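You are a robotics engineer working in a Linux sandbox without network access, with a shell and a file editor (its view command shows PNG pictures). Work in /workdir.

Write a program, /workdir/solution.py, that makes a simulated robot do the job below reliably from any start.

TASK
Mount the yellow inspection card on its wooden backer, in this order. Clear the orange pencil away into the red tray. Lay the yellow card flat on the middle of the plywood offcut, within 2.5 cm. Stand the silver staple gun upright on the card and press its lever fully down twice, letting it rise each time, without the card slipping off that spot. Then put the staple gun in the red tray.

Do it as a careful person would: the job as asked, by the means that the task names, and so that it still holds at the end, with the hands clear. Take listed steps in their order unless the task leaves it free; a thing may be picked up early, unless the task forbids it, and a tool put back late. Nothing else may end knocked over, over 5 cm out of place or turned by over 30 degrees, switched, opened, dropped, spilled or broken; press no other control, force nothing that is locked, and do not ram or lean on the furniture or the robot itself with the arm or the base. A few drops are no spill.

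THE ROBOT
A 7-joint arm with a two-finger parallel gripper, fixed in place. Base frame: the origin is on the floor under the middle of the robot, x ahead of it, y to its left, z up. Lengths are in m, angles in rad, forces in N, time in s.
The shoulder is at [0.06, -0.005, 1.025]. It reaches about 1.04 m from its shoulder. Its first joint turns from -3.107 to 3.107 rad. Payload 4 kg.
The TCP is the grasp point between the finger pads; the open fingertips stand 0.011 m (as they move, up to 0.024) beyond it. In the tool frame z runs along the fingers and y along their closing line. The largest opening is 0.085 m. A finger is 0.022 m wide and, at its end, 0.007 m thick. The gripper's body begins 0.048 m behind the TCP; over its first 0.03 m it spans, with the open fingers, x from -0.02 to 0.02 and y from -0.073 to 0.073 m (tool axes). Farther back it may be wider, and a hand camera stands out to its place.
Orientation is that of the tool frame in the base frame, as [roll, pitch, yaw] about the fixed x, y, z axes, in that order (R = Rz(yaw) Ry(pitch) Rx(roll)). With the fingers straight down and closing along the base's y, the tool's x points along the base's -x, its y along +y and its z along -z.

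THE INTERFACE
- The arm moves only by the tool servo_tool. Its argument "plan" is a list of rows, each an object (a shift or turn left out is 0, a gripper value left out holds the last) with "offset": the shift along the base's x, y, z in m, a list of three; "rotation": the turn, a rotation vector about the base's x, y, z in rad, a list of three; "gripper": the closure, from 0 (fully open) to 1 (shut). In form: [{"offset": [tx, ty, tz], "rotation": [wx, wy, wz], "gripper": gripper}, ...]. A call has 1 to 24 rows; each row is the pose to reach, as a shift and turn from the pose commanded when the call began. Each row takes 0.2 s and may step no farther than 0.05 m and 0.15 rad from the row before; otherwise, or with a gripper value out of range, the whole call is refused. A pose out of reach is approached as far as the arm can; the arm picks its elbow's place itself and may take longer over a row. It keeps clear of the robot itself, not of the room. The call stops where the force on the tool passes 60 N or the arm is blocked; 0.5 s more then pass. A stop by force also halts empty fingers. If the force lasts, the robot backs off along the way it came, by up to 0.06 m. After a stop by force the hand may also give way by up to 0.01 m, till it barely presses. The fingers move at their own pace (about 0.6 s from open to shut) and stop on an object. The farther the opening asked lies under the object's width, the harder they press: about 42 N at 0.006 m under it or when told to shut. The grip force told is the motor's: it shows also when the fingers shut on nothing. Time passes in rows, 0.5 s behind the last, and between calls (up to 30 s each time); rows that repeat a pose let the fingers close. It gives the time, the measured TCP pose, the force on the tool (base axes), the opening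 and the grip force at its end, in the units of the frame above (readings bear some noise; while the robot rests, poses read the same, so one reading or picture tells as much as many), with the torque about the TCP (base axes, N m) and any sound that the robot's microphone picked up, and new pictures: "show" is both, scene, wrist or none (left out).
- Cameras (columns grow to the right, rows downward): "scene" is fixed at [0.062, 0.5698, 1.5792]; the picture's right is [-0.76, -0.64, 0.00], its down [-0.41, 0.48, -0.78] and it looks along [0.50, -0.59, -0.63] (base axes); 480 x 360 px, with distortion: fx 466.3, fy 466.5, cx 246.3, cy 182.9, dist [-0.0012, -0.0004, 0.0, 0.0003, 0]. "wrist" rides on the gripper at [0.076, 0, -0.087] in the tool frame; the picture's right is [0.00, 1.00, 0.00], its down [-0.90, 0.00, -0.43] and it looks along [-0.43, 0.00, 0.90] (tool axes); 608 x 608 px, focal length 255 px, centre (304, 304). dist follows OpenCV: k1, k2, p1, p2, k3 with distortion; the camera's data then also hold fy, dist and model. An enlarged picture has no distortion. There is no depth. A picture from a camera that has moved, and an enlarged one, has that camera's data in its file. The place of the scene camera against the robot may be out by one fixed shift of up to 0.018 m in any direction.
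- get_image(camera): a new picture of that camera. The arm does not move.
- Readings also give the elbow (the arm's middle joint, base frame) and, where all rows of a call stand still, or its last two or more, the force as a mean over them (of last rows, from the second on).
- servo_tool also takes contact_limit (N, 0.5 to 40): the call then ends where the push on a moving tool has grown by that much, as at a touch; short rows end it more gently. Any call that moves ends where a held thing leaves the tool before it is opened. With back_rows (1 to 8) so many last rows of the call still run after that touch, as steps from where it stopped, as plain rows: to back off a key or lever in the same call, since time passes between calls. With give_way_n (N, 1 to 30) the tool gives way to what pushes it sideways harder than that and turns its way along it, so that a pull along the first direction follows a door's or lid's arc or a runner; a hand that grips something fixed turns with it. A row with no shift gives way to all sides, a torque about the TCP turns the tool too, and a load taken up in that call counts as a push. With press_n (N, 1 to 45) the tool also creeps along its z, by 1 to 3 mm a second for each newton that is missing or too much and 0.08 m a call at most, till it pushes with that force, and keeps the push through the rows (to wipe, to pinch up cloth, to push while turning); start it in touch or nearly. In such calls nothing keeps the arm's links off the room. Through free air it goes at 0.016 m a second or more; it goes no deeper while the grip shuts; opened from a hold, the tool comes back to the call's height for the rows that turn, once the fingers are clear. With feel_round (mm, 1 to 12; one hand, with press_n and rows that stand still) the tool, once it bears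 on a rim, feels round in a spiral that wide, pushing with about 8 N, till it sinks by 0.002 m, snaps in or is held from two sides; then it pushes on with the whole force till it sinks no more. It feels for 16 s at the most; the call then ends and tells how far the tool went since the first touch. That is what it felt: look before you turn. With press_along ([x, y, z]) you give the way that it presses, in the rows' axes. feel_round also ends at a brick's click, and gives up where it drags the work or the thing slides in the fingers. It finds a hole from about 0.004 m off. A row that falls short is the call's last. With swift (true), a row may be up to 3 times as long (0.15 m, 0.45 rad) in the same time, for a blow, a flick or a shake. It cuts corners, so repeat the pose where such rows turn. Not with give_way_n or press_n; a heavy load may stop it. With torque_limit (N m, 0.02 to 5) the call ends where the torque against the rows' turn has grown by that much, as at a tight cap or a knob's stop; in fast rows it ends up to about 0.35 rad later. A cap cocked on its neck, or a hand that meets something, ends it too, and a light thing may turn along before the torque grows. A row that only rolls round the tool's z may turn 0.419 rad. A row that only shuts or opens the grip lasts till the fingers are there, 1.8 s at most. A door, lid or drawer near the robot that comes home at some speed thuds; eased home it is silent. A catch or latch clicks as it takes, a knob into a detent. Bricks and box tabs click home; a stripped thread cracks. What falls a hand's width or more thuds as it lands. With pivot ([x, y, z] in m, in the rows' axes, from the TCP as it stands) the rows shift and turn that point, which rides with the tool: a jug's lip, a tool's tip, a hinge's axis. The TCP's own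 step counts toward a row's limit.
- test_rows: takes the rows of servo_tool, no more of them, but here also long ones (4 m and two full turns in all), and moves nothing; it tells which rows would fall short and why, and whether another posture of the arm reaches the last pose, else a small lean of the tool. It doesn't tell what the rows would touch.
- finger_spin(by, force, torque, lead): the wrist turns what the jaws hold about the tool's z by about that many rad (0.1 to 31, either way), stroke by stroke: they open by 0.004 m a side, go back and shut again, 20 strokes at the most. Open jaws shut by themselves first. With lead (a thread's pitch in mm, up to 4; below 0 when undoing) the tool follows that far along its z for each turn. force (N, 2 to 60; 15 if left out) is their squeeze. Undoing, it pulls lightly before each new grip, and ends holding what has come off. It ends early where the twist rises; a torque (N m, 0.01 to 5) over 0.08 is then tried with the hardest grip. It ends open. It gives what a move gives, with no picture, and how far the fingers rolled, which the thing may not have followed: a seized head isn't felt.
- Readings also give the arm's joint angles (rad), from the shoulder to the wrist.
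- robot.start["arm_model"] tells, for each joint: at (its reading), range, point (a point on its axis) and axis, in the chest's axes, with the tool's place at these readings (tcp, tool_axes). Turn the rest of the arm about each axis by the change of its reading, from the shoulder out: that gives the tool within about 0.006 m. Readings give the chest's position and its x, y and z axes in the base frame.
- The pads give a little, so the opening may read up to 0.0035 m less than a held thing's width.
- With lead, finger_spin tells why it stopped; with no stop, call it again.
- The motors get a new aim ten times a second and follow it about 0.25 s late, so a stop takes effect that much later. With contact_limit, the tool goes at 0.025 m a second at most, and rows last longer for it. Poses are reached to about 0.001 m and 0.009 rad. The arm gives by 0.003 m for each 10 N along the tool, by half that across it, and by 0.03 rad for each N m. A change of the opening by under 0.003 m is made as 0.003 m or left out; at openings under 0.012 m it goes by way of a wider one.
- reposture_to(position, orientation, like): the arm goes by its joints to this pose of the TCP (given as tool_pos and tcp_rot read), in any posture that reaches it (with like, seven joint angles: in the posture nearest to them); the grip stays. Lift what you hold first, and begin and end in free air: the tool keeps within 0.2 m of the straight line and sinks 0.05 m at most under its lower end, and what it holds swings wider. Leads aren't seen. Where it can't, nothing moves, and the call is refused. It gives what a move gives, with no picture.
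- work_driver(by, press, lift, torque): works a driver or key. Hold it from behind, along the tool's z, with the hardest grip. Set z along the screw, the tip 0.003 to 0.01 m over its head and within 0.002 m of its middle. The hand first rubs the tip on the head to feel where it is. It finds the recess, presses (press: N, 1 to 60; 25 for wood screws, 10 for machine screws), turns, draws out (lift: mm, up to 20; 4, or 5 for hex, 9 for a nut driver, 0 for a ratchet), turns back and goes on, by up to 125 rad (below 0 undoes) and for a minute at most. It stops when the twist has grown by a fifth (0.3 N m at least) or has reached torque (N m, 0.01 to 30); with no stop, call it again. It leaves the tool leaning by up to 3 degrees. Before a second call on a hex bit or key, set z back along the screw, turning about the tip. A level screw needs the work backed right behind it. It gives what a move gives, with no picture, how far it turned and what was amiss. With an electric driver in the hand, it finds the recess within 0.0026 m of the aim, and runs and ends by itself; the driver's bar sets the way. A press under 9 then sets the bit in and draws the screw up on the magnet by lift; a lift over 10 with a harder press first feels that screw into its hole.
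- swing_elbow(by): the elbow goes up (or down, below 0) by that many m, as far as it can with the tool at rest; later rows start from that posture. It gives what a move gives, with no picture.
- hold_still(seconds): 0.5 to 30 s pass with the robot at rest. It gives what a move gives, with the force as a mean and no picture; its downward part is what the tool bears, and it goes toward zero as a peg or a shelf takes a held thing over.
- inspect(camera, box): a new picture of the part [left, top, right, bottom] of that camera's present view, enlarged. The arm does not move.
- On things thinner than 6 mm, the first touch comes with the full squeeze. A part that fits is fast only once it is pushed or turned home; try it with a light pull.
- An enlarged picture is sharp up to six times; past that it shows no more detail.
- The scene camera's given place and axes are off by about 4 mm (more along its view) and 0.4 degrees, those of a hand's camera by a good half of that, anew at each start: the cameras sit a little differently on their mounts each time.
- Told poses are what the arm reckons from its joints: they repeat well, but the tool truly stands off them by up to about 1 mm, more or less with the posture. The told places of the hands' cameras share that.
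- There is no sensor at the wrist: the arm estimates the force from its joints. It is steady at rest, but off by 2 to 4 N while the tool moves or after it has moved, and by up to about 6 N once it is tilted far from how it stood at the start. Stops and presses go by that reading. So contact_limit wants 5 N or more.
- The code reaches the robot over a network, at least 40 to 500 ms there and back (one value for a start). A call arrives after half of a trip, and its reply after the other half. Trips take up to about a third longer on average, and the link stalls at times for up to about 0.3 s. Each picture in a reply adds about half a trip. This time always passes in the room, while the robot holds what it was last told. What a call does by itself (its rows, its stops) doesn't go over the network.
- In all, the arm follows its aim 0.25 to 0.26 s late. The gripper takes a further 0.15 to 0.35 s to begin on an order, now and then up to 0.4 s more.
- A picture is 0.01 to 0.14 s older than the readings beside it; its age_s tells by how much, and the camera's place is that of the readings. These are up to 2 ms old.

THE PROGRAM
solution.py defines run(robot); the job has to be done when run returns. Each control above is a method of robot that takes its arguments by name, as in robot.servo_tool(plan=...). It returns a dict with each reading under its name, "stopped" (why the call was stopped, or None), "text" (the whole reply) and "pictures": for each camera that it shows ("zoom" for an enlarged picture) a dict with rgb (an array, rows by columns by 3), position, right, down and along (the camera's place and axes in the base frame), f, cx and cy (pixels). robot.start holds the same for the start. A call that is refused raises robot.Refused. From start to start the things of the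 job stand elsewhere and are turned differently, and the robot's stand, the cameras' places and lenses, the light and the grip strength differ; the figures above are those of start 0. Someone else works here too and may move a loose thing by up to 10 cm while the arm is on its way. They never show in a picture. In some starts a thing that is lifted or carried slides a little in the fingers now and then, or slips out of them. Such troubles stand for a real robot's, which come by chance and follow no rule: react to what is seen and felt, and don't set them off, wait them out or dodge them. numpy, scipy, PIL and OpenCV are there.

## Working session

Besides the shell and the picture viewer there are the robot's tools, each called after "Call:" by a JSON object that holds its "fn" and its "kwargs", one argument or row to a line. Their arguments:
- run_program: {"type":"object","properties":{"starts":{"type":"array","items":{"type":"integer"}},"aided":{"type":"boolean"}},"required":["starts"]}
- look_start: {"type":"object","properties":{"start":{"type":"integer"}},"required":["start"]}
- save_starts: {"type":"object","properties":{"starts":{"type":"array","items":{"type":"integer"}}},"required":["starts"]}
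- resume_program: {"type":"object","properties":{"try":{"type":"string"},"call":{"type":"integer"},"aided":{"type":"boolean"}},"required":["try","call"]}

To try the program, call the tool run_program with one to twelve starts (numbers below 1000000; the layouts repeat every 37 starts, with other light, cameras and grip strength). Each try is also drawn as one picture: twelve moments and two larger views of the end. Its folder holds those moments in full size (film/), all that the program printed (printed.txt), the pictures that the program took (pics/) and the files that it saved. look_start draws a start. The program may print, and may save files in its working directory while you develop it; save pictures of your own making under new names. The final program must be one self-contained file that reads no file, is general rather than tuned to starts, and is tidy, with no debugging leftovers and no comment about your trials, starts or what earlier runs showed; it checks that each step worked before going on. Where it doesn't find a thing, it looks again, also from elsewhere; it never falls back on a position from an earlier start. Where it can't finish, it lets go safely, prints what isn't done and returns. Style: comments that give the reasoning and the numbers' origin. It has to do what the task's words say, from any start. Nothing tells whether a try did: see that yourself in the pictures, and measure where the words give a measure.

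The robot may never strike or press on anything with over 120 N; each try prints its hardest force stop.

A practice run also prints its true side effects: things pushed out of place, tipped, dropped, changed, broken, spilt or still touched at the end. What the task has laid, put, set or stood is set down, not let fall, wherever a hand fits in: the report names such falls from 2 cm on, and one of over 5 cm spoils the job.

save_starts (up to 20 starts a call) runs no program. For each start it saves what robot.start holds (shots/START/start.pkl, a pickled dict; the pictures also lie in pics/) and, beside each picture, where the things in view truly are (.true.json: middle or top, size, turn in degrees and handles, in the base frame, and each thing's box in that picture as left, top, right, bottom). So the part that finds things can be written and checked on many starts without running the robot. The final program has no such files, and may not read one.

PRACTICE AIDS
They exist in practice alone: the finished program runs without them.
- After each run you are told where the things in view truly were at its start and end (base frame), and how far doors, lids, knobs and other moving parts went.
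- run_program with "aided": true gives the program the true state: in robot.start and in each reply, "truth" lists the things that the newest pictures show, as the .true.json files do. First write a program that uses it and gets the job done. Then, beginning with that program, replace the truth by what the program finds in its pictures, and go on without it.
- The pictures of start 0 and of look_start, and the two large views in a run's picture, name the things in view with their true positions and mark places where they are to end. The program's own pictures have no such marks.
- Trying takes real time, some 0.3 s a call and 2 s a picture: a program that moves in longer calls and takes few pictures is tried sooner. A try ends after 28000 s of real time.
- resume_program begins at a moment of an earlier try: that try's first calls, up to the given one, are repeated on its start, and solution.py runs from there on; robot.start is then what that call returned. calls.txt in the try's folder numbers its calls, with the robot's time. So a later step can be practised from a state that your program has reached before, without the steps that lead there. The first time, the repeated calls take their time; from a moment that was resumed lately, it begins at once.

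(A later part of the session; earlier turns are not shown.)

```bash
cd /workdir && cat src/a_head.py src/b_arm.py
```

```text
"""Mount the yellow inspection card on its plywood backer.

The pencil goes into the tray. The card is wider than the jaws open, so it is slid
over the bench's edge, taken by its faces and laid on the plywood. The staple gun
is stood on it, fired twice and put in the tray.

Every place comes from the wrist camera (an outline of known size is fitted to the
pictures) and every height is confirmed by touch. Each step is a loop: look, act,
look again. That also covers things that were moved meanwhile or that slipped.
Units are m, rad and N; places are in the robot's base frame.
"""
from collections import Counter, namedtuple
from contextlib import suppress

import cv2
import numpy as np
from scipy import ndimage, optimize
from scipy.spatial.transform import Rotation

UP = np.array([0.0, 0.0, 1.0])

# Measured sizes of the things: length, width, height.
PENCIL = (0.204, 0.014, 0.008)    # its 154 mm orange part, and room for the point at either end
CARD = (0.140, 0.100, 0.003)
PLYWOOD = (0.243, 0.080, 0.018)
TRAY = (0.269, 0.189, 0.060)
TRAY_FLOOR = (0.236, 0.156, 0.004)
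GUN = (0.180, 0.030, 0.100)
SIZES = {"pencil": PENCIL, "card": CARD, "plywood": PLYWOOD, "tray": TRAY, "gun": GUN}

# The gun in its own axes (u towards the nose, h up from its sole).
LEVER_FRONT = (0.070, 0.110)      # (u, h) of the two ends of the raised lever's top
LEVER_REAR = (-0.089, 0.144)
GUN_BLOCKS = [                    # u from, u to, half width, h to
    (-0.090, 0.090, 0.015, 0.100),    # frame
    (-0.080, -0.020, 0.025, 0.008),   # rubber foot
    (0.020, 0.072, 0.015, 0.122),     # the sloping lever, as three steps
    (-0.030, 0.020, 0.015, 0.133),
    (-0.090, -0.030, 0.015, 0.144)]

OPEN = 0.085                      # the largest opening of the jaws


class GiveUp(Exception):
    """The job cannot be carried on; the message says why."""


# ------------------------------------------------------------------ geometry

def heading(angle):
    return np.array([np.cos(angle), np.sin(angle), 0.0])


def about(axis, angle):
    return Rotation.from_rotvec(np.asarray(axis, float) * angle).as_matrix()


def wrapped(angle, period=2 * np.pi):
    return (angle + period / 2) % period - period / 2


def flat_distance(a, b):
    return float(np.hypot(a[0] - b[0], a[1] - b[1]))


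def grid(*axes):
    """All combinations of the given coordinates, one point per row."""
    return np.stack(np.meshgrid(*axes, indexing="ij"), -1).reshape(-1, len(axes))


class Place(namedtuple("Place", "x y z yaw")):
    """Where a thing rests: the middle of its underside and the way its length points."""

    @property
    def point(self):
        return np.array(self[:3])

    def to_base(self, local):
        return np.asarray(local, float) @ about(UP, self.yaw).T + self.point

    def to_local(self, points):
        return (np.asarray(points, float) - self.point) @ about(UP, self.yaw)

    def shifted(self, along=0.0, across=0.0, up=0.0, turn=0.0):
        return Place(*self.to_base([along, across, up]), self.yaw + turn)

    def matches(self, other):
        """Whether two sightings agree within twice the camera's error of up to 6 mm."""
        return flat_distance(self, other) < 0.012 and abs(wrapped(self.yaw - other.yaw)) < 0.15


class Pose(namedtuple("Pose", "p R")):
    """The TCP's position and the tool's axes (the columns of R)."""

    def moved(self, shift):
        return Pose(self.p + shift, self.R)

    def raised(self, height):
        return self.moved(UP * height)

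    def angle_to(self, other):
        return Rotation.from_matrix(other.R @ self.R.T).magnitude()


def downward(camera_side, lean=0.0):
    """Fingers down and the camera (tool x) towards the heading camera_side.

    A positive lean tips the wrist towards the camera's side.
    """
    return about(UP, camera_side) @ about([0, 1, 0], lean) @ np.diag([1.0, -1.0, -1.0])


def sideways(direction, roll):
    """Level fingers along a heading, one above the other.

    roll is +1 or -1: the camera is then on the left or on the right.
    """
    return about(UP, direction) @ np.array([[0, 0, 1], [roll, 0, 0], [0, roll, 0]], float)


def between(a, b, step, turn):
    """Evenly spaced poses after a up to b, as arrays of positions and axes."""
    rotation = Rotation.from_matrix(b.R @ a.R.T).as_rotvec()
    count = max(1, np.linalg.norm(b.p - a.p) / step, np.linalg.norm(rotation) / turn)
    t = np.linspace(0, 1, int(np.ceil(count)) + 1)[1:, None]
    return a.p + t * (b.p - a.p), Rotation.from_rotvec(t * rotation).as_matrix() @ a.R


def fingertip(opening):
    """How far the fingertips stand beyond the TCP.

    They swing on 57.5 mm links, from 11 mm (open) to 24 mm (shut).
    """
    return np.sqrt(0.0575 ** 2 - (opening / 2 - 0.0057) ** 2) - 0.033


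def lowest_tip(R, opening):
    """From the TCP to the middle of the fingertips' lowest edge, for a tool with the axes R."""
    half = np.array([0.011, opening / 2 + 0.007])
    return R @ [*(-half * np.clip(R[2, :2] * 20, -1, 1)), fingertip(opening)]


def hand_balls(opening, fingers=True):
    """Balls (x, y, z, radius in the tool's axes) that cover the hand and the wrist.

    Fingers, knuckles and camera follow the robot's data; the rest is measured in pictures.
    """
    tip, pad = fingertip(opening), opening / 2
    balls = [(0, 0, -0.105, 0.040), (0, 0, -0.145, 0.045), (0, 0, -0.19, 0.045),
             (0, 0, -0.23, 0.045), (0, 0, -0.27, 0.045), (0, 0, -0.309, 0.047),
             (0.086, 0, -0.102, 0.024),                     # the camera
             (-0.038, 0, -0.100, 0.021)]                    # the box opposite it
    for side in (-1, 1):
        balls.append((0.064, side * 0.028, -0.152, 0.026))  # the white module
        for x in (-0.007, 0.007):
            balls += [(x, side * (0.050 + 0.08 * opening), -0.070 - 0.2 * opening, 0.012),
                      (x, side * (0.035 + 0.33 * opening), -0.050 - 0.15 * opening, 0.011),
                      (x, side * (pad + 0.020), tip - 0.051, 0.011)]
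            if fingers:
                balls += [(x, side * (pad + 0.0065), tip - 0.022, 0.007),
                          (x, side * (pad + 0.0035), tip - 0.004, 0.004)]
    return np.array(balls)


def outline(size, spacing=0.025):
    """Points round the underside of a block of this size, in its own axes."""
    xs, ys = (np.linspace(-s / 2, s / 2, int(np.ceil(s / spacing)) + 1) for s in size[:2])
    return np.vstack([grid(xs, ys[[0, -1]], [0.0]), grid(xs[[0, -1]], ys[1:-1], [0.0])])


GUN_POINTS = np.vstack([
    outline(GUN, 0.03),                               # sole
    outline(GUN, 0.03) + [0, 0, 0.07],                # top bar
    grid([-0.08, -0.02], [-0.025, 0.025], [0]),       # rubber foot
    grid([0.09], [-0.015, 0.015], [0.1]),             # top of the nose
    grid([-0.09], [-0.015, 0.015], [0.144])])         # end of the lever


# ------------------------------------------------------------------ the arm

class Arm:
    """The robot's calls, its newest readings and its postures."""

    def __init__(self, robot):
        self.robot = robot
        self.read(robot.start)
        model = robot.start["arm_model"]
        joints = np.array(model["point"])
        self.shoulder = np.array(robot.start["chest position"]) + [*joints[0, :2], joints[1, 2]]
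        self.upper_arm = np.linalg.norm(joints[3] - joints[1])
        self.forearm = np.linalg.norm(joints[5] - joints[3])
        self.hand = np.linalg.norm(np.array(model["tcp"]) - joints[5])
        # Plans stay 0.1 rad inside the joints' ranges, and 0.3 rad away from a
        # stretched elbow or wrist, where small tool moves need large joint moves.
        self.low, self.high = np.array(model["range"]).T + [[0.1], [-0.1]]
        self.low[[3, 5]] = 0.3

    def read(self, reply):
        """Keep the readings of a reply."""
        self.pose = Pose(np.array(reply["tool_pos"]),
                         Rotation.from_euler("xyz", reply["tcp_rot"]).as_matrix())
        self.joints = np.array(reply["joint angles"])
        self.elbow = np.array(reply["elbow"])
        self.opening = reply["gripper_width"]
        self.force = np.array(reply["wrist_force"])
        self.stopped = reply["stopped"]

    def bearing(self, point):
        return np.arctan2(*(point - self.shoulder)[1::-1])

    def postures(self, p, R):
        """Joint angles, elbows and wrists for tool poses, with the elbow straight up.

        The joints turn about z, y, -z, y, -z, y, -z of the stretched arm. Their
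        offsets of about a centimetre are left out: this only serves for planning.
        """
        wrist = p - self.hand * R[:, :, 2]
        x, y, z = (wrist - self.shoulder).T
        a, b = self.upper_arm, self.forearm
        bend = (x * x + y * y + z * z - a * a - b * b) / (2 * a * b)
        q = np.zeros((len(p), 7))
        q[:, 0] = np.arctan2(y, x)
        q[:, 3] = np.arccos(np.clip(bend, -1, 1)) - np.maximum(bend - 1, 0)
        q[:, 1] = (np.arctan2(np.hypot(x, y), z)
                   - np.arctan2(b * np.sin(q[:, 3]), a + b * np.cos(q[:, 3])))
        upper = Rotation.from_euler("ZY", q[:, :2]).as_matrix()
        lower = Rotation.from_euler("ZY", np.c_[q[:, 0], q[:, 1] + q[:, 3]]).as_matrix()
        rest = lower.transpose(0, 2, 1) @ R * [-1, -1, 1]
        q[:, 4] = -np.arctan2(rest[:, 1, 2], rest[:, 0, 2])
        q[:, 5] = np.arccos(np.clip(rest[:, 2, 2], -1, 1))
        q[:, 6] = -np.arctan2(rest[:, 2, 1], -rest[:, 2, 0])
        return q, self.shoulder + a * upper[:, :, 2], wrist

    def posture(self, pose):
        return self.postures(pose.p[None], pose.R[None])[0][0]

    def reaching(self, pose):
        """The pose with its wrist leant back towards the robot as far as the reach requires."""
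        axis = heading(self.bearing(pose.p) - np.pi / 2)
        stretch = abs(self.upper_arm + self.forearm * np.exp(1j * (self.low[3] + 0.1)))
        for lean in np.arange(0, 0.6, 0.02):
            R = about(axis, lean) @ pose.R
            if np.linalg.norm(pose.p - self.hand * R[:, 2] - self.shoulder) < stretch:
                break
        return Pose(pose.p, R)

    def reposture(self, pose):
        """Go to a pose by the joints, into the posture that the plans assume."""
        try:
            self.read(self.robot.reposture_to(
                position=pose.p.tolist(),
                orientation=Rotation.from_matrix(pose.R).as_euler("xyz").tolist(),
                like=self.posture(pose).tolist()))
        except self.robot.Refused:
            return False
        return not self.stopped

    def raise_elbow(self):
        """The servo lets the elbow drift sideways; the plans have it straight up."""
        wanted = self.postures(self.pose.p[None], self.pose.R[None])[1][0]
        if np.linalg.norm(wanted - self.elbow) > 0.06:
            rise = max(wanted[2] - self.elbow[2], 0) + 0.01
            with suppress(self.robot.Refused):
                self.read(self.robot.swing_elbow(by=float(rise)))

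    def servo(self, shifts, rotations=None, opening=None, **options):
        """One servo_tool call; the rows count from the present commanded pose."""
        plan = [{"offset": [float(v) for v in shift]} for shift in shifts]
        for i, row in enumerate(plan):
            if rotations is not None:
                row["rotation"] = [float(v) for v in rotations[i]]
            if opening is not None:
                row["gripper"] = float(np.clip(1 - opening / OPEN, 0, 1))
        self.read(self.robot.servo_tool(plan=plan, **options))
        return not self.stopped

    def follow(self, poses, step=0.025, **options):
        """Go through these poses in straight legs, 12 rows a call. False if stopped.

        A row may step 0.05 m and 0.15 rad; half that shift cuts corners less.
        """
        legs = [between(a, b, step, 0.14) for a, b in zip([self.pose] + poses, poses)]
        p, R = (np.concatenate(part) for part in zip(*legs))
        for first in range(0, len(p), 12):
            start, rows = self.pose, slice(first, first + 12)
            if not self.servo(p[rows] - start.p,
                              Rotation.from_matrix(R[rows] @ start.R.T).as_rotvec(), **options):
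                return False
            aim = Pose(p[rows][-1], R[rows][-1])
            if np.linalg.norm(self.pose.p - aim.p) > 0.008 or self.pose.angle_to(aim) > 0.05:
                # The servo chose an elbow that ran a joint into its end.
                if "contact_limit" in options or not self.reposture(aim):
                    return False
            elif step > 0.02:
                self.raise_elbow()
        return True

    def feel(self, goal, step=0.002, springy=False):
        """Creep towards a pose. True if something was touched on the way.

        6 N is just above the force reading's error, and 2 mm a row keeps the push
        that builds up during the arm's 0.25 s lag under about 10 N more. A stop is
        only believed when it comes twice at one place, unless the thing is springy.
        """
        for again in range(6):
            start = self.pose.p
            self.follow([goal], min(step, 0.002) if again else step, contact_limit=6)
            if not self.stopped:
                return False
            if springy or again and np.linalg.norm(self.pose.p - start) < 0.002:
                break
        return True

    def grip(self, opening):
        """Set the opening and wait a second, till the fingers have got there."""
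        self.servo(np.zeros((5, 3)), opening=opening)
```

```bash
cd /workdir && cat src/c_room.py
```

```text
# ------------------------------------------------------------------ keeping clear

class Room:
    """What is known of the workplace, and how near points come to it."""

    def __init__(self):
        self.top = None       # the height of the bench top
        self.edge = None      # a Place on its front edge, heading out over the floor
        self.end = None       # the free end of that edge, as a coordinate across it
        self.things = {}      # name: Place
        self.clutter = None   # (corner, cell size, distances) for everything else

    def inside_edge(self, points):
        """How far points lie behind the bench's front edge."""
        return -self.edge.to_local(points)[..., 0]

    def inside(self, name, points):
        """How far points lie inside a thing's outline, seen from above."""
        offsets = abs(self.things[name].to_local(points)[..., :2])
        return (np.divide(SIZES[name][:2], 2) - offsets).min(-1)

    def over(self, name, points):
        """Whether all these points lie over a thing."""
        return name in self.things and bool((self.inside(name, points) > 0).all())

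    def blocks(self, skip):
        """Obstacles as (Place, lower corner, upper corner) in the Place's axes.

        skip names what is left out: things, "bench" or "tray's inside".
        """
        blocks = []
        if self.edge is not None:
            def furniture(out_from, out_to, from_end, up_from, up_to):
                span = sorted([self.end - np.sign(self.end) * from_end, -np.sign(self.end) * 2.0])
                blocks.append((self.edge._replace(z=self.top), (out_from, span[0], up_from),
                               (out_to, span[1], up_to)))
            # The bench's measured build, counted from its front edge, free end and top.
            if "bench" not in skip:
                furniture(-0.60, 0.000, 0.00, -0.9, 0.000)
            furniture(-0.10, 0.022, 0.00, -0.9, -0.033)   # drawer fronts
            furniture(-0.10, 0.058, 0.00, -0.9, -0.090)   # their handles
            furniture(-0.90, -0.575, 0.23, -0.9, 1.500)   # the wall behind it
            furniture(-0.60, -0.200, 0.39, 0.515, 1.500)  # the cupboard on that wall
        elif self.top is not None:
            blocks.append((Place(0, 0, self.top, 0), (0.2, -2, -0.9), (2, 2, 0)))
        for name, place in self.things.items():
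            if name in skip:
                continue
            if name == "gun":
                blocks += [(place, (u0, -half, 0), (u1, half, h)) for u0, u1, half, h in GUN_BLOCKS]
            elif name == "tray" and "tray's inside" in skip:
                (a, b, h), (c, d, _) = np.multiply([TRAY, TRAY_FLOOR], [0.5, 0.5, 1])
                blocks += [(place, (-a, -b, 0), (-c, b, h)), (place, (c, -b, 0), (a, b, h)),
                           (place, (-a, -b, 0), (a, -d, h)), (place, (-a, d, 0), (a, b, h))]
            else:
                a, b, h = SIZES[name]
                blocks.append((place, (-a / 2, -b / 2, 0), (a / 2, b / 2, h)))
        return blocks

    def gauge(self, skip=()):
        """A function that gives the distance from points to the nearest obstacle."""
        blocks = self.blocks(skip)
        middles = np.array([at.to_base(np.add(low, high) / 2) for at, low, high in blocks])
        halves = np.array([np.subtract(high, low) / 2 for _, low, high in blocks])
        cos, sin = np.array([heading(at.yaw)[:2] for at, _, _ in blocks]).T

        def distance(points):
            x, y, z = (points[..., i, None] - middles[:, i] for i in range(3))
            a = np.abs(x * cos + y * sin) - halves[:, 0]
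            b = np.abs(y * cos - x * sin) - halves[:, 1]
            c = np.abs(z) - halves[:, 2]
            outside = np.sqrt(np.maximum(a, 0) ** 2 + np.maximum(b, 0) ** 2 + np.maximum(c, 0) ** 2)
            nearest = (outside + np.minimum(np.maximum(np.maximum(a, b), c), 0)).min(-1)
            if self.clutter is not None:
                corner, cell, field = self.clutter
                cells = np.moveaxis((points - corner) / cell, -1, 0)
                clutter = ndimage.map_coordinates(field, cells, order=1, cval=1)
                nearest = np.minimum(nearest, clutter)
            return nearest
        return distance


Rating = namedtuple("Rating", "cost gap")


class Planner:
    """Rates tool paths for clearance and reach, and searches for good ones.

    A cost of 1 weighs as much as a metre's detour. Costs only put the options in
    order; whether an option may be used at all hangs on its least gap.
    """

    COMFORT = 0.025   # a gap that swallows the errors of sight, arm and corner cutting

    def __init__(self, arm, room):
        self.arm, self.room = arm, room
        self.random = np.random.default_rng(0)

    def rate_samples(self, p, R, balls, gauge):
        """The Rating of closely spaced poses; a path out of reach has a gap of -1."""
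        arm = self.arm
        q, elbow, wrist = arm.postures(p, R)
        hand = p[:, None] + balls[:, :3] @ R.transpose(0, 2, 1)
        links = elbow[:, None] + np.linspace(0, 0.8, 5)[:, None] * (wrist - elbow)[:, None]
        gaps = np.hstack([gauge(hand) - balls[:, 3], gauge(links) - 0.05]).min(1)
        # The robot's own column: 0.12 m round the shoulder's axis stays free.
        column = np.hypot(*np.moveaxis(hand[..., :2] - arm.shoulder[:2], -1, 0)) - balls[:, 3]
        gaps = np.minimum(gaps, column.min(1) - 0.12)
        q[:, 4:] = np.unwrap(q[:, 4:], axis=0)
        beyond = np.maximum(arm.low - q, q - arm.high).max()
        tight = np.maximum(1 - gaps / self.COMFORT, 0) ** 2
        cost = 2 * tight.max() + tight.mean() + 5 * max(beyond + 0.1, 0)
        return Rating(cost + 10, -1.0) if beyond > 0 else Rating(cost, gaps.min())

    def rate(self, poses, balls, gauge):
        """The Rating of the straight moves through these poses."""
        legs = [(poses[0].p[None], poses[0].R[None])]
        legs += [between(a, b, 0.015, 0.15) for a, b in zip(poses, poses[1:])]
        return self.rate_samples(*(np.concatenate(part) for part in zip(*legs)), balls, gauge)

    def effort(self, pose):
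        """A small cost for the joint travel to a pose, to choose among equals."""
        return 0.05 * np.abs(self.arm.posture(pose) - self.arm.joints).max()

    def route(self, goal, opening, load=None, skip=()):
        """The best path found from here to goal: (Rating, poses after the start).

        The path has three free corners, each a position and the share of the turn
        done by then. They start from a few plain shapes and are then shaken at
        random, keeping what helps. load is the points of a held thing in the
        tool's axes: it is kept low and over the bench, in case it slips out.
        """
        start, room = self.arm.pose, self.room
        gauge = room.gauge(skip)
        balls = hand_balls(opening)
        if load is not None:
            balls = np.vstack([balls, np.c_[load, np.zeros(len(load))]])
        turned = self.turning(start, goal, keep_level=load is not None)

        def samples(corners):
            """Positions and axes every 0.02 m or 0.135 rad, and the path's length."""
            knots = np.vstack([[*start.p, 0], corners, [*goal.p, 1]])
            steps = np.diff(knots, axis=0)
            lengths = np.linalg.norm(steps[:, :3], axis=1)
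            counts = np.maximum(lengths / 0.02, np.abs(steps[:, 3]) * turned.angle / 0.135)
            marks = np.concatenate([[0]] + [i + np.linspace(0, 1, int(n) + 2)[1:]
                                            for i, n in enumerate(counts)])
            path = np.column_stack([np.interp(marks, range(len(knots)), k) for k in knots.T])
            return path[:, :3], turned(path[:, 3]), lengths.sum() + 0.1 * np.abs(steps[:, 3]).sum()

        def rated(corners):
            p, R, length = samples(corners)
            cost, gap = self.rate_samples(p, R, balls, gauge)
            if load is not None:
                held = p[:, None] + load @ R.transpose(0, 2, 1)
                cost += 4 * (held[..., 2].min(1) - room.top).mean()
                cost += 10 * np.maximum(0.03 - room.inside_edge(held.mean(1)), 0).mean()
            return Rating(cost + length, gap), corners

        def finished(rating, corners):
            return rating, [Pose(p, R) for p, R in zip(*samples(corners)[:2])][1:]

        shares = np.array([0.25, 0.5, 0.75])
        line = start.p + shares[:, None] * (goal.p - start.p)
        best = rated(np.c_[line, shares])
        if best[0].gap >= self.COMFORT and load is None:
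            return finished(*best)
        shapes = [best]
        ends = np.array([start.p, (start.p + goal.p) / 2, goal.p])
        for rise in (0.0, 0.03, 0.07, 0.12, 0.18):
            for inward in (0.0, 0.1, 0.25):     # the air near the robot is the emptiest
                corners = ends + inward * (self.arm.shoulder - ends) * [[0.3], [1], [0.3]]
                corners[:, 2] = ends[:, 2].max() + rise
                shapes.append(rated(np.c_[corners, [0, 0.5, 1]]))
        shapes.sort(key=lambda shape: shape[0].cost)
        for rating, corners in shapes[:4]:
            for spread in np.geomspace(0.08, 0.01, 120):
                shake = self.random.normal(size=(3, 4)) * [1, 1, 0.6, 4] * spread
                trial = corners + shake * (self.random.random((3, 1)) < 0.6)
                trial[:, 3] = np.clip(trial[:, 3], 0, 1)
                rating, corners = min((rating, corners), rated(trial), key=lambda r: r[0].cost)
            best = min(best, (rating, corners), key=lambda r: r[0].cost)
            if best[0].gap > 0.6 * self.COMFORT:
                break
        return finished(*best)

    def turning(self, start, goal, keep_level):
        """The tool's axes as a function of the share of the turn from start to goal.

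        The last joint cannot pass its end, so the turn may have to go the long way
        round: about the vertical if something is held, else about the tool's z.
        """
        rotation = Rotation.from_matrix(goal.R @ start.R.T).as_rotvec()
        p, R = between(start, goal, 0.02, 0.1)
        wrist = np.unwrap(np.r_[self.arm.joints[6], self.arm.postures(p, R)[0][:, 6]])
        extra = 2 * np.pi * np.round(wrist[-1] / (2 * np.pi))
        if keep_level:
            rotation, extra = rotation - extra * UP, 0.0

        def turned(shares):
            t = np.asarray(shares)[:, None]
            return (Rotation.from_rotvec(t * rotation).as_matrix() @ start.R
                    @ Rotation.from_rotvec(t * extra * UP).as_matrix())
        turned.angle = np.linalg.norm(rotation + extra * start.R[:, 2])
        return turned
```

```bash
cd /workdir && cat src/d_eyes.py
```

```text
# ------------------------------------------------------------------ seeing

CAMERA = np.array([0.076, 0.0, -0.087])    # the wrist camera's place in the tool's axes

# The left half of the open hand in the wrist picture, with 6 pixels to spare.
# However far the jaws shut, they stay under row 325.
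OPEN_HAND = np.array([(0, 462), (38, 424), (78, 424), (122, 414), (144, 390), (184, 341),
                      (213, 339), (221, 378), (200, 440), (204, 492), (230, 481), (304, 481),
                      (304, 608), (0, 608)])
ABOVE_HAND = 325


def slab(length, width, heights, radius=0.0):
    """The corners of a level slab whose upright edges may be rounded."""
    return np.array([np.sign(heading(a)) * [length / 2 - radius, width / 2 - radius, 0]
                     + radius * heading(a) + h * UP
                     for a in np.radians(np.arange(15, 360, 30)) for h in heights])


LEVER_TOP = np.array([[u, side, h] for u, h in (LEVER_FRONT, LEVER_REAR)
                      for side in (-0.0157, 0.0157)])

# What is looked for of each thing: the corners of a convex body of one colour.
BODIES = {
    "tray": np.vstack([slab(*TRAY[:2], (TRAY[2],), 0.018), slab(0.251, 0.165, (0.0,), 0.012)]),
    "plywood": slab(*PLYWOOD[:2], (PLYWOOD[2],)),
    "card": slab(*CARD[:2], (CARD[2],)),
    "pencil": slab(0.154, PENCIL[1], (0.002, PENCIL[2] - 0.001)),
    "gun": np.vstack([LEVER_TOP, LEVER_TOP - [0.002, 0, 0.008]])}


def ramp(values, zero, one):
    return np.clip((values - zero) / (one - zero), 0, 1)


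def grown(mask, pixels):
    return cv2.dilate(mask.astype(np.uint8), np.ones((2 * pixels + 1,) * 2, np.uint8)) > 0


def wood_tones(tones):
    """The bench's tones: the commonest brown, where deeper ones count more than the floor's."""
    warm, yellow, _ = tones.T
    brown = (abs(warm - yellow) < 0.25) * np.exp(4 * np.minimum(warm + yellow, 1.3))
    steps = np.arange(0.2, 0.8, 0.02)
    counts = np.histogram2d(warm, yellow, (steps, steps), weights=brown)[0]
    counts = ndimage.gaussian_filter(counts, 1.5)
    peak = steps[list(np.unravel_index(counts.argmax(), counts.shape))] + 0.01
    weights = np.exp(-(((tones[:, :2] - peak) / 0.08) ** 2).sum(1)) + 1e-12
    return (weights @ tones / weights.sum()).astype(np.float32)


class View:
    """One wrist picture: where points appear in it, and how much each pixel is like each thing."""

    def __init__(self, picture, held=None):
        self.position = np.array(picture["position"])
        self.axes = np.array([picture[axis] for axis in ("right", "down", "along")])
        self.f, self.centre = picture["f"], np.array([picture["cx"], picture["cy"]]) - 0.5
        # The logit undoes the camera's tone curve. Light and colour cast then only add
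        # to the tones, so they drop out against the bench's own tones.
        self.rgb = rgb = cv2.GaussianBlur(picture["rgb"].astype(np.float32), (0, 0), 0.7)
        red, green, blue = np.moveaxis(np.log((rgb + 4) / (320 - rgb)), -1, 0)
        tones = np.dstack([red - green, green - blue, green])
        warm, yellow, light = np.moveaxis(tones - wood_tones(tones[::4, ::4].reshape(-1, 3)), -1, 0)
        # Measured (warm, yellow): card (-0.12, 0.45), lever (0.15, 0.47), pencil (0.75, 0.2),
        # tray (0.9, -0.2), floor (-0.2, -0.25). Each limit lies midway between two of these.
        amber, orange = warm - 0.2 * (yellow - 0.45), yellow - 0.15 * warm
        self.like = like = {
            "card": (ramp(yellow - 0.3 * warm, 0.12, 0.28) * ramp(yellow, 0.0, 0.1)
                     * ramp(amber, 0.07, -0.01)),
            "gun": (ramp(yellow, 0.12, 0.26) * ramp(amber, -0.01, 0.07)
                    * ramp(yellow - warm, -0.2, -0.05)),
            "tray": ramp(warm, 0.3, 0.55) * ramp(warm - yellow, 0.55, 0.8),
            "wood": ramp(abs(yellow), 0.26, 0.16) * ramp(abs(yellow - warm), 0.3, 0.2),
            "warm": np.clip(warm + yellow, -0.6, 0.0)}
        # The pencil is told from the tray by the tray's own tone, which is -0.33 as a
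        # rule and -0.2 at most. Where red meets yellow or brown, the blur leaves a thin
        # orange line, which is wiped out.
        orange -= min(np.median(np.r_[orange[like["tray"] > 0.5], np.full(2000, -0.33)]), -0.2)
        like["pencil"] = cv2.morphologyEx(
            ramp(warm, 0.25, 0.45) * ramp(orange, 0.13, 0.29) * ramp(warm - yellow, 0.1, 0.25),
            cv2.MORPH_OPEN, np.ones((3, 3)))
        # The plywood has the bench's colour, but is about 0.3 lighter. NaN means hidden.
        like["plywood"] = np.where(grown(like["wood"] < 0.3, 1), np.nan, light / 0.3)
        # The lever's blurred rim has the card's tone.
        like["card"][grown(cv2.blur(like["gun"], (5, 5)) > 0.7, 4)] = np.nan
        # Tools are grey or dark red and darker than the bench; their bits are thin lines.
        self.dark = (yellow < -0.22) & (light < -0.1) & (like["tray"] < 0.3)
        contrast = np.abs(rgb - cv2.medianBlur(picture["rgb"], 11)).max(-1)
        self.lines = contrast > 0.13 * (rgb.max(-1) + 40)

        self.hidden = np.zeros(green.shape, np.uint8)
        if held is None:
            cv2.fillPoly(self.hidden, [OPEN_HAND, OPEN_HAND * [-1, 1] + [green.shape[1], 0]], 1)
        else:
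            self.hidden[ABOVE_HAND:] = 1
            self.hidden |= grown(self.silhouette(held), 6)
        for image in like.values():
            image[self.hidden > 0] = np.nan

    def depth(self, points):
        return np.maximum((points - self.position) @ self.axes[2], 0.01)

    def project(self, points):
        across = (points - self.position) @ self.axes[:2].T
        return self.centre + self.f * across / self.depth(points)[..., None]

    def silhouette(self, points):
        """The pixels covered by the convex body with these corners."""
        hull = cv2.convexHull(np.round(self.project(points)).astype(np.int32))
        return cv2.fillConvexPoly(np.zeros(self.rgb.shape[:2], np.uint8), hull, 1) > 0

    @staticmethod
    def sample(image, pixels):
        """The image at a table of pixel positions; NaN outside it."""
        return cv2.remap(image, pixels.astype(np.float32), None, cv2.INTER_LINEAR,
                         borderValue=(np.nan,) * 3)

    def above(self, name, points):
        """The likeness to a thing at a table of points."""
        return self.sample(self.like[name], self.project(points))

    def edges(self, name, place, reach):
        """Look for the thing's border within reach of where it would be.

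        Returns 100 points of the border in the thing's axes, the border's normals in the
        picture, the pixels found (NaN for none) and which of the points are in sight.
        """
        body = BODIES[name]
        corners = self.project(place.to_base(body))
        ring = cv2.convexHull(corners.astype(np.float32), returnPoints=False)[:, 0]
        ring = np.append(ring, ring[0])
        marks = np.cumsum(np.r_[0, np.linalg.norm(np.diff(body[ring], axis=0), axis=1)])
        at = (np.arange(100) + 0.5) / 100 * marks[-1]
        points = np.column_stack([np.interp(at, marks, column) for column in body[ring].T])
        sides = np.diff(corners[ring], axis=0)[np.searchsorted(marks, at) - 1]
        normals = sides[:, ::-1] * [1, -1] / (np.linalg.norm(sides, axis=1)[:, None] + 1e-9)
        pixels = self.project(place.to_base(points))
        span = int(np.clip(reach * self.f / self.depth(place.to_base(body)).mean(), 3, 40))
        steps = np.arange(-span - 1.5, span + 2, 0.5)
        across = pixels[:, None] + steps[:, None] * normals[:, None]
        profile, colours = self.sample(self.like[name], across), self.sample(self.rgb, across)
        drop, steps = profile[:, :-6] - profile[:, 6:], steps[3:-3]
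        in_sight = np.isfinite(drop[:, abs(steps) <= 1]).all(1)
        drop = np.maximum(np.nan_to_num(drop), 0)
        best = np.argmax(drop * (1 - 0.4 * (steps / span) ** 2), axis=1)
        # The likeness tells which edge it is; the plain colours tell exactly where.
        change = np.nan_to_num(((colours[:, 1:-5] - colours[:, 5:-1]) ** 2).sum(-1))
        weight = change * (abs(steps - steps[best, None]) <= 2.5) + 1e-9
        found = pixels + normals * ((weight @ steps) / weight.sum(1))[:, None]
        found[drop[np.arange(100), best] < 0.3] = np.nan
        return points, normals, found, in_sight


# share: the part of the border in sight that the picture confirms; count: how many
# points of it that is; doubt: by how much the place could be off, given those points.
Fit = namedtuple("Fit", "place share count doubt")


def fit_border(name, views, place, reaches, z_doubt):
    """Move a thing till its border lies on the pictures' edges, looking ever more narrowly.

    This is least squares on x, y, z and yaw, held loosely to the first guess, in which
    points count less the farther they miss.
    """
    start = np.array(place)
    slack = np.array([0.03, 0.03, z_doubt, 0.3])
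    for reach in reaches:
        seen = [(view, *view.edges(name, place, reach)) for view in views]

        def misses(values):
            at = Place(*values)
            return np.concatenate([((view.project(at.to_base(points)) - found) * normals).sum(1)
                                   for view, points, normals, found, _ in seen])
        values = np.array(place)
        for scale in reach * np.array([600, 400, 300, 200]) + 0.5:
            miss = misses(values)
            slopes = np.nan_to_num([(misses(values + 1e-4 * unit) - miss) / 1e-4
                                    for unit in np.eye(4)]).T
            weights = np.nan_to_num(1 / (1 + (miss / scale) ** 2) ** 2)
            # Neighbouring points err alike, so ten of them count as one measurement.
            firmness = 0.1 * slopes.T @ (weights[:, None] * slopes) + np.diag(slack ** -2)
            pull = 0.1 * slopes.T @ (weights * np.nan_to_num(miss)) + (values - start) / slack ** 2
            values = values - np.linalg.solve(firmness, pull)
        place = Place(*values)
    points, in_sight = (np.concatenate([item[i] for item in seen]) for i in (1, 4))
    # The short ends alone fix the place lengthwise, so their few points count for more.
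    size = np.ptp(BODIES[name], axis=0)[:2]
    at_end = np.argmax(abs(points[:, :2] - BODIES[name][:, :2].mean(0)) / size, axis=1) == 0
    worth = in_sight * np.where(at_end, np.sqrt(size[0] / size[1]), 1)
    leeway = np.repeat([1 + 0.0008 * view.f / view.depth(place.to_base(BODIES[name])).mean()
                        for view in views], 100)
    count = worth @ np.nan_to_num(1 / (1 + (misses(values) / leeway) ** 2))
    doubt = np.sqrt(np.diag(np.linalg.inv(firmness)) @ [1, 1, 0, 0.05 ** 2])
    return Fit(place, count / (worth.sum() + 5), count, doubt)


def level_table(xs, ys):
    return grid(xs, ys, [0.0]).reshape(len(xs), len(ys), 3)


def plane(middle, reach, cell):
    """A square table of level points round a point."""
    steps = cell * np.arange(-(reach // cell), reach // cell + 1)
    return middle + level_table(steps, steps)


def guesses(name, views, middle, reach, count):
    """The likeliest Places for a thing within reach of the point middle.

    The pictures are redrawn as seen from above. For every place and turn, the edges
    that face the right way are summed along the four sides of the thing's outline.
    """
    cell, body = 0.005, BODIES[name]
    half = np.ptp(body, axis=0)[:2] / 2
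    top = body[body[:, 2] >= np.median(body[:, 2]), 2].mean()
    points = plane(middle, reach + half[1], cell)
    slopes = np.array([np.gradient(view.above(name, points + top * UP)) for view in views])
    seen = np.isfinite(slopes).all(1).sum(0)
    slopes = np.nan_to_num(slopes)
    window = plane(np.zeros(3), np.hypot(*half) + 3 * cell, cell)
    yaws = np.radians(np.arange(0, 180, 5))
    scores = np.zeros((len(yaws), *seen.shape), np.float32)
    for score, yaw in zip(scores, yaws):
        for quarter in range(4):
            side = Place(0, 0, 0, yaw + quarter * np.pi / 2)
            out, along, _ = np.moveaxis(side.to_local(window), -1, 0)
            half_out, half_along = np.roll(half, quarter)
            line = np.exp(-((out - half_out) / 0.006) ** 2) * (abs(along) < half_along)
            cos, sin = heading(side.yaw)[:2].astype(np.float32)
            drop = ramp(-cos * slopes[:, 0] - sin * slopes[:, 1], 0.15, 0.45).sum(0) / (seen + 0.5)
            score += cv2.filter2D(drop.astype(np.float32), -1, line)
    turns, best = yaws[np.argmax(scores, 0)], np.max(scores, 0)
    for _ in range(count):
        peak = np.unravel_index(best.argmax(), best.shape)
        yield Place(*points[peak], turns[peak])
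        best[np.linalg.norm(points - points[peak], axis=-1) < 0.025] = -np.inf


def bench_height(views, middle):
    """The level at which the pictures agree best on where the card is."""
    levels = middle[2] + np.arange(-0.40, 0.10, 0.01)
    agreement = []
    for level in levels:
        points = plane(np.r_[middle[:2], level], 1.1, 0.01)
        cards = np.nan_to_num([view.above("card", points) for view in views])
        agreement.append((cards.sum(0) ** 2 - (cards ** 2).sum(0)).sum() / (cards.sum() + 1))
    return levels[np.argmax(agreement)]


def warmth(views, points):
    """How warm the colour is at a table of points: the floor is greyer than the bench."""
    seen = np.array([view.above("warm", points) for view in views])
    return np.ma.masked_invalid(seen).mean(0)


def rough_edge(views, card, shoulder):
    """The longest edge of the bench within 0.25 m of the card, and its end by the robot."""
    best = -np.inf, None
    out, along = np.arange(-0.08, 0.29, 0.01), np.arange(-0.5, 0.5, 0.025)
    for yaw in np.radians(np.arange(0, 360, 2)):
        table = warmth(views, card._replace(yaw=yaw).to_base(level_table(out, along)))
        drop = (table[:-2] - table[2:]).filled(0).sum(1)
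        drop = np.convolve(drop, [1, 2, 1], "same")
        if drop.max() > best[0]:
            best = drop.max(), card._replace(yaw=yaw).shifted(out[1 + drop.argmax()])
    edge = best[1]
    along = np.sign(edge.to_local(shoulder)[1]) * np.arange(0.1, 0.9, 0.01)
    table = warmth(views, edge.to_base(level_table(np.arange(-0.5, -0.02, 0.01), along)))
    drop = (table[:, :-4] - table[:, 4:]).filled(0).sum(0)
    return edge, along[2 + np.convolve(drop, [1, 2, 1], "same").argmax()]


def exact_edge(views, edge, reach):
    """The line where the wood first ends, seen from the bench; None if there is none.

    The drawer under the top is of the same wood and stands out farther, but a dark
    line parts the two.
    """
    out, along = np.arange(-reach - 0.005, reach + 0.005, 0.001), np.arange(-0.4, 0.4, 0.002)
    table = edge.to_base(level_table(out, along))
    marks = []
    for view in views:
        pixels = view.project(table)
        colour = np.log(view.sample(view.rgb, pixels) + 10).reshape(len(out), -1, 10, 3).mean(2)
        wood = view.sample(view.like["wood"], pixels).reshape(len(out), -1, 10).mean(2)
        change = np.linalg.norm(colour[4:] - colour[:-4], axis=-1)
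        highest = ndimage.maximum_filter1d(np.nan_to_num(change), 5, axis=0)
        for i, first in enumerate(((change > 0.1) & (change >= highest)).argmax(0)):
            in_sight = np.isfinite(wood[:first + 5, i]).all()
            if first > 2 and in_sight and (wood[:first - 1, i] > 0.5).all():
                marks.append((out[first + 2], along[10 * i + 5]))
    if len(marks) < 6:
        return None
    offset, along = np.transpose(marks)
    lines = grid(out, np.arange(-1, 1, 0.02) * reach / 0.5)
    votes = np.exp(-((offset - lines[:, :1] - lines[:, 1:] * along) / 0.002) ** 2).sum(1)
    shift, slope = lines[(votes * (1 - 0.1 * abs(lines[:, 1]) * 0.5 / reach)).argmax()]
    return edge.shifted(shift, turn=-slope) if votes.max() > max(5, 0.3 * len(marks)) else None


class Clutter:
    """Whatever else stands on the bench, as the cubes that no picture shows to be empty.

    A cube is empty once the bench or one of the job's things was seen through it. It
    counts as filled if it hid the bench in two pictures and was never seen to be empty.
    """

    CELL = 0.01

    def __init__(self, room, shoulder):
        self.room = room
        steps = np.arange(-1.0, 1.2, self.CELL)
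        ground = grid(steps, steps, [0.0]) + [*shoulder[:2], room.top]
        ground = ground[self.on_bench(ground) & (np.linalg.norm(ground - shoulder, axis=1) < 1.1)]
        # Under 3 cm, print and shadows would pass for things.
        heights = np.arange(0.03, 0.305, self.CELL)
        self.cubes = (ground[:, None] + heights[:, None] * UP).reshape(-1, 3)
        self.votes = np.zeros(len(self.cubes))

    def on_bench(self, points):
        room = self.room
        out, across, _ = room.edge.to_local(points).T
        return (out < -0.015) & (out > -0.55) & (across / room.end < 1 - 0.025 / abs(room.end))

    def carve(self, *views):
        for view in views:
            self.see_through(view)
        self.room.clutter = self.distances()

    def see_through(self, view):
        """Drop the cubes that a picture shows to be empty; vote for those that hide the bench."""
        things = self.room.things

        def shape(name, points, margin):
            if name not in things:
                return np.zeros_like(view.dark)
            return grown(view.silhouette(things[name].to_base(points)), margin)
        pixels = view.project(self.cubes)
        inside = np.flatnonzero(((pixels > 0) & (pixels < len(view.dark) - 1)).all(1))
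        cubes, (column, row) = self.cubes[inside], np.round(pixels[inside]).astype(int).T
        radius = np.minimum(0.7 * self.CELL * view.f / view.depth(cubes), 7)

        def covers(mask):
            return ndimage.distance_transform_edt(~mask)[row, column] < radius
        # The gun is as grey as any tool. It tells nothing, except that the air
        # above it is empty if its lever shows in full.
        hand = view.hidden > 0
        gun, lever = shape("gun", GUN_POINTS, 3), shape("gun", BODIES["gun"], 0)
        in_full = (view.like["gun"][lever] > 0.5).sum() > 0.8 * lever.sum()
        unknown = covers(hand) | covers(gun) & ~(in_full & (cubes[:, 2] > self.room.top + 0.16))
        printed = np.any([shape(name, BODIES[name], 4)
                          for name in ("card", "pencil", "plywood")], axis=0)
        red = (view.like["tray"] > 0.3) & ~shape("tray", BODIES["tray"], 4) & ~printed
        dark = covers((view.dark | red) & ~hand & ~gun)
        lines = covers(view.lines & ~hand & ~gun & ~printed)
        self.votes[inside] += np.maximum(dark, 0.5 * lines)
        keep = np.ones(len(self.cubes), bool)
        keep[inside[~(dark | lines | unknown)]] = False
        # Shadows cling to the job's own things, and other things keep a finger's width off them.
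        for name, margin in (("gun", [0.02, 0.025, 0.06]), ("tray", 0.015)):
            if name in things:
                reach = np.array(SIZES[name]) * [0.5, 0.5, 1] + margin
                keep &= (abs(things[name].to_local(self.cubes)) > reach).any(1)
        self.cubes, self.votes = self.cubes[keep], self.votes[keep]

    def distances(self):
        """A corner, the cell size and a table of distances to the filled cubes."""
        cubes = self.cubes[self.votes >= 2]
        if not len(cubes):
            return None
        corner = np.r_[cubes[:, :2].min(0) - 0.12, self.room.top - 0.02]
        cells = np.round((cubes - corner) / self.CELL).astype(int)
        filled = np.zeros(cells.max(0) + 12, bool)
        filled[tuple(cells.T)] = True
        # A real thing stands on the bench, on more than a label's or a seam's few cubes.
        labels, count = ndimage.label(filled, np.ones((3, 3, 3)))
        filled &= (np.bincount(labels[..., 5].ravel(), minlength=count + 1) >= 25)[labels]
        filled[..., :5] = filled[..., 5:6]
        return corner, self.CELL, ndimage.distance_transform_edt(~filled, self.CELL)


class Eyes:
    """Keeps the Room up to date from the wrist camera's pictures."""

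    def __init__(self, robot, room, shoulder):
        self.robot, self.room, self.shoulder = robot, room, shoulder
        self.clutter = None
        self.top_doubt = 0.015    # by how much the bench's height may be off

    def snap(self, held=None):
        """Take a picture; held is the points of a thing in the hand."""
        return View(self.robot.get_image(camera="wrist")["pictures"]["wrist"], held)

    def level_under(self, name, point):
        """The height of what a thing at this point would rest on."""
        room = self.room
        if name not in ("tray", "plywood"):
            if room.over("tray", point):
                return room.top + TRAY_FLOOR[2]
            if room.over("plywood", point):
                return room.top + PLYWOOD[2] + CARD[2] * (name == "gun")
        return room.top

    def best_fit(self, name, views, starts):
        """Fit the thing from each of these places, and prefer the one where it was."""
        known = self.room.things.get(name)
        if name == "gun":    # the same lever with the nose at its other end
            starts = starts + [start.shifted(LEVER_FRONT[0] + LEVER_REAR[0], turn=np.pi)
                               for start in starts]
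        rated = []
        for start in starts:
            place = fit_border(name, views, start, (0.025, 0.012, 0.006), 0.015).place
            # The apparent size gives the height to 7 mm; what is well above that lies on something.
            level = self.level_under(name, place.point)
            resting = place.z < level + 0.011
            z = level if resting else place.z
            fit = fit_border(name, views, place._replace(z=z), (0.008, 0.004), 0.004)
            place, score = fit.place._replace(z=z), fit.count * fit.share * (1 if resting else 0.7)
            if known is not None:
                if name != "gun":    # the others look the same either way round
                    place = place._replace(yaw=known.yaw + wrapped(place.yaw - known.yaw, np.pi))
                score *= 1.3 if place.matches(known) else 1
            rated.append((score, fit._replace(place=place)))
        return max(rated)[1]

    def search(self, views):
        """Find everything anew in pictures of the whole bench. Returns what was not found.

        The search covers the 1.1 m square ahead of the robot, which is about its reach.
        A thing counts as found if well over half of its border in sight is confirmed.
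        """
        room = self.room
        ahead = self.shoulder[:2] + [0.5, 0]
        if room.edge is None:
            middle = np.r_[ahead, bench_height(views, self.shoulder)]
            fits = [fit_border("card", views, start, (0.02, 0.012, 0.006), 0.015)
                    for start in guesses("card", views, middle, 0.55, 3)]
            card = max(fits, key=lambda fit: fit.count)
            if card.share < 0.5:
                return ["card"]
            room.top = card.place.z
            edge, room.end = rough_edge(views, card.place, self.shoulder)
            room.edge = exact_edge(views, edge, 0.03)
            if room.edge is None:
                return ["bench's edge"]
        missing = []
        for name in BODIES:
            # Halfway up the plywood will do for things on it as for things beside it.
            middle = np.r_[ahead, room.top + PLYWOOD[2] / 2 * (name not in ("tray", "plywood"))]
            fit = self.best_fit(name, views, list(guesses(name, views, middle, 0.55, 4)))
            if fit.share > 0.55 and fit.doubt < 0.004:
                room.things[name] = fit.place
            else:
                missing.append(name)
        self.clutter = Clutter(room, self.shoulder)
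        self.clutter.carve(*views)
        return missing

    def look(self, *names, held=None):
        """Take a picture, and return those of the named things that it shows.

        People move things by up to 0.1 m, so each is sought within 0.15 m of its known
        place. The other things are only corrected where they have plainly moved.
        """
        room, views = self.room, [self.snap(held)]
        found = set()
        for name in [name for name in BODIES if name in room.things]:
            known = room.things[name]
            fit = self.best_fit(name, views, [known, *guesses(name, views, known.point, 0.15, 3)])
            if name in names and fit.share > 0.6 and fit.doubt < 0.005:
                room.things[name] = fit.place
                found.add(name)
            elif fit.share > 0.8 and fit.count > 70 and flat_distance(fit.place, known) > 0.025:
                room.things[name] = fit.place
        if "card" in found and room.inside_edge(room.things["card"].point) < 0.15:
            # Card and edge in one picture: the camera's error drops out of their distance.
            room.edge = exact_edge(views, room.edge, 0.012) or room.edge
        if held is None:
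            self.clutter.carve(*views)
        return found

    def felt(self, name, point):
        """A thing was felt to rest at this point, which corrects the bench's height."""
        room = self.room
        error = point[2] + 0.001 - self.level_under(name, point)    # the arm gives by 1 mm
        if abs(error) > self.top_doubt:
            return
        self.top_doubt = 0.005
        room.top += error
        room.edge = room.edge.shifted(up=error)
        for other, place in room.things.items():
            room.things[other] = place.shifted(up=error)
```

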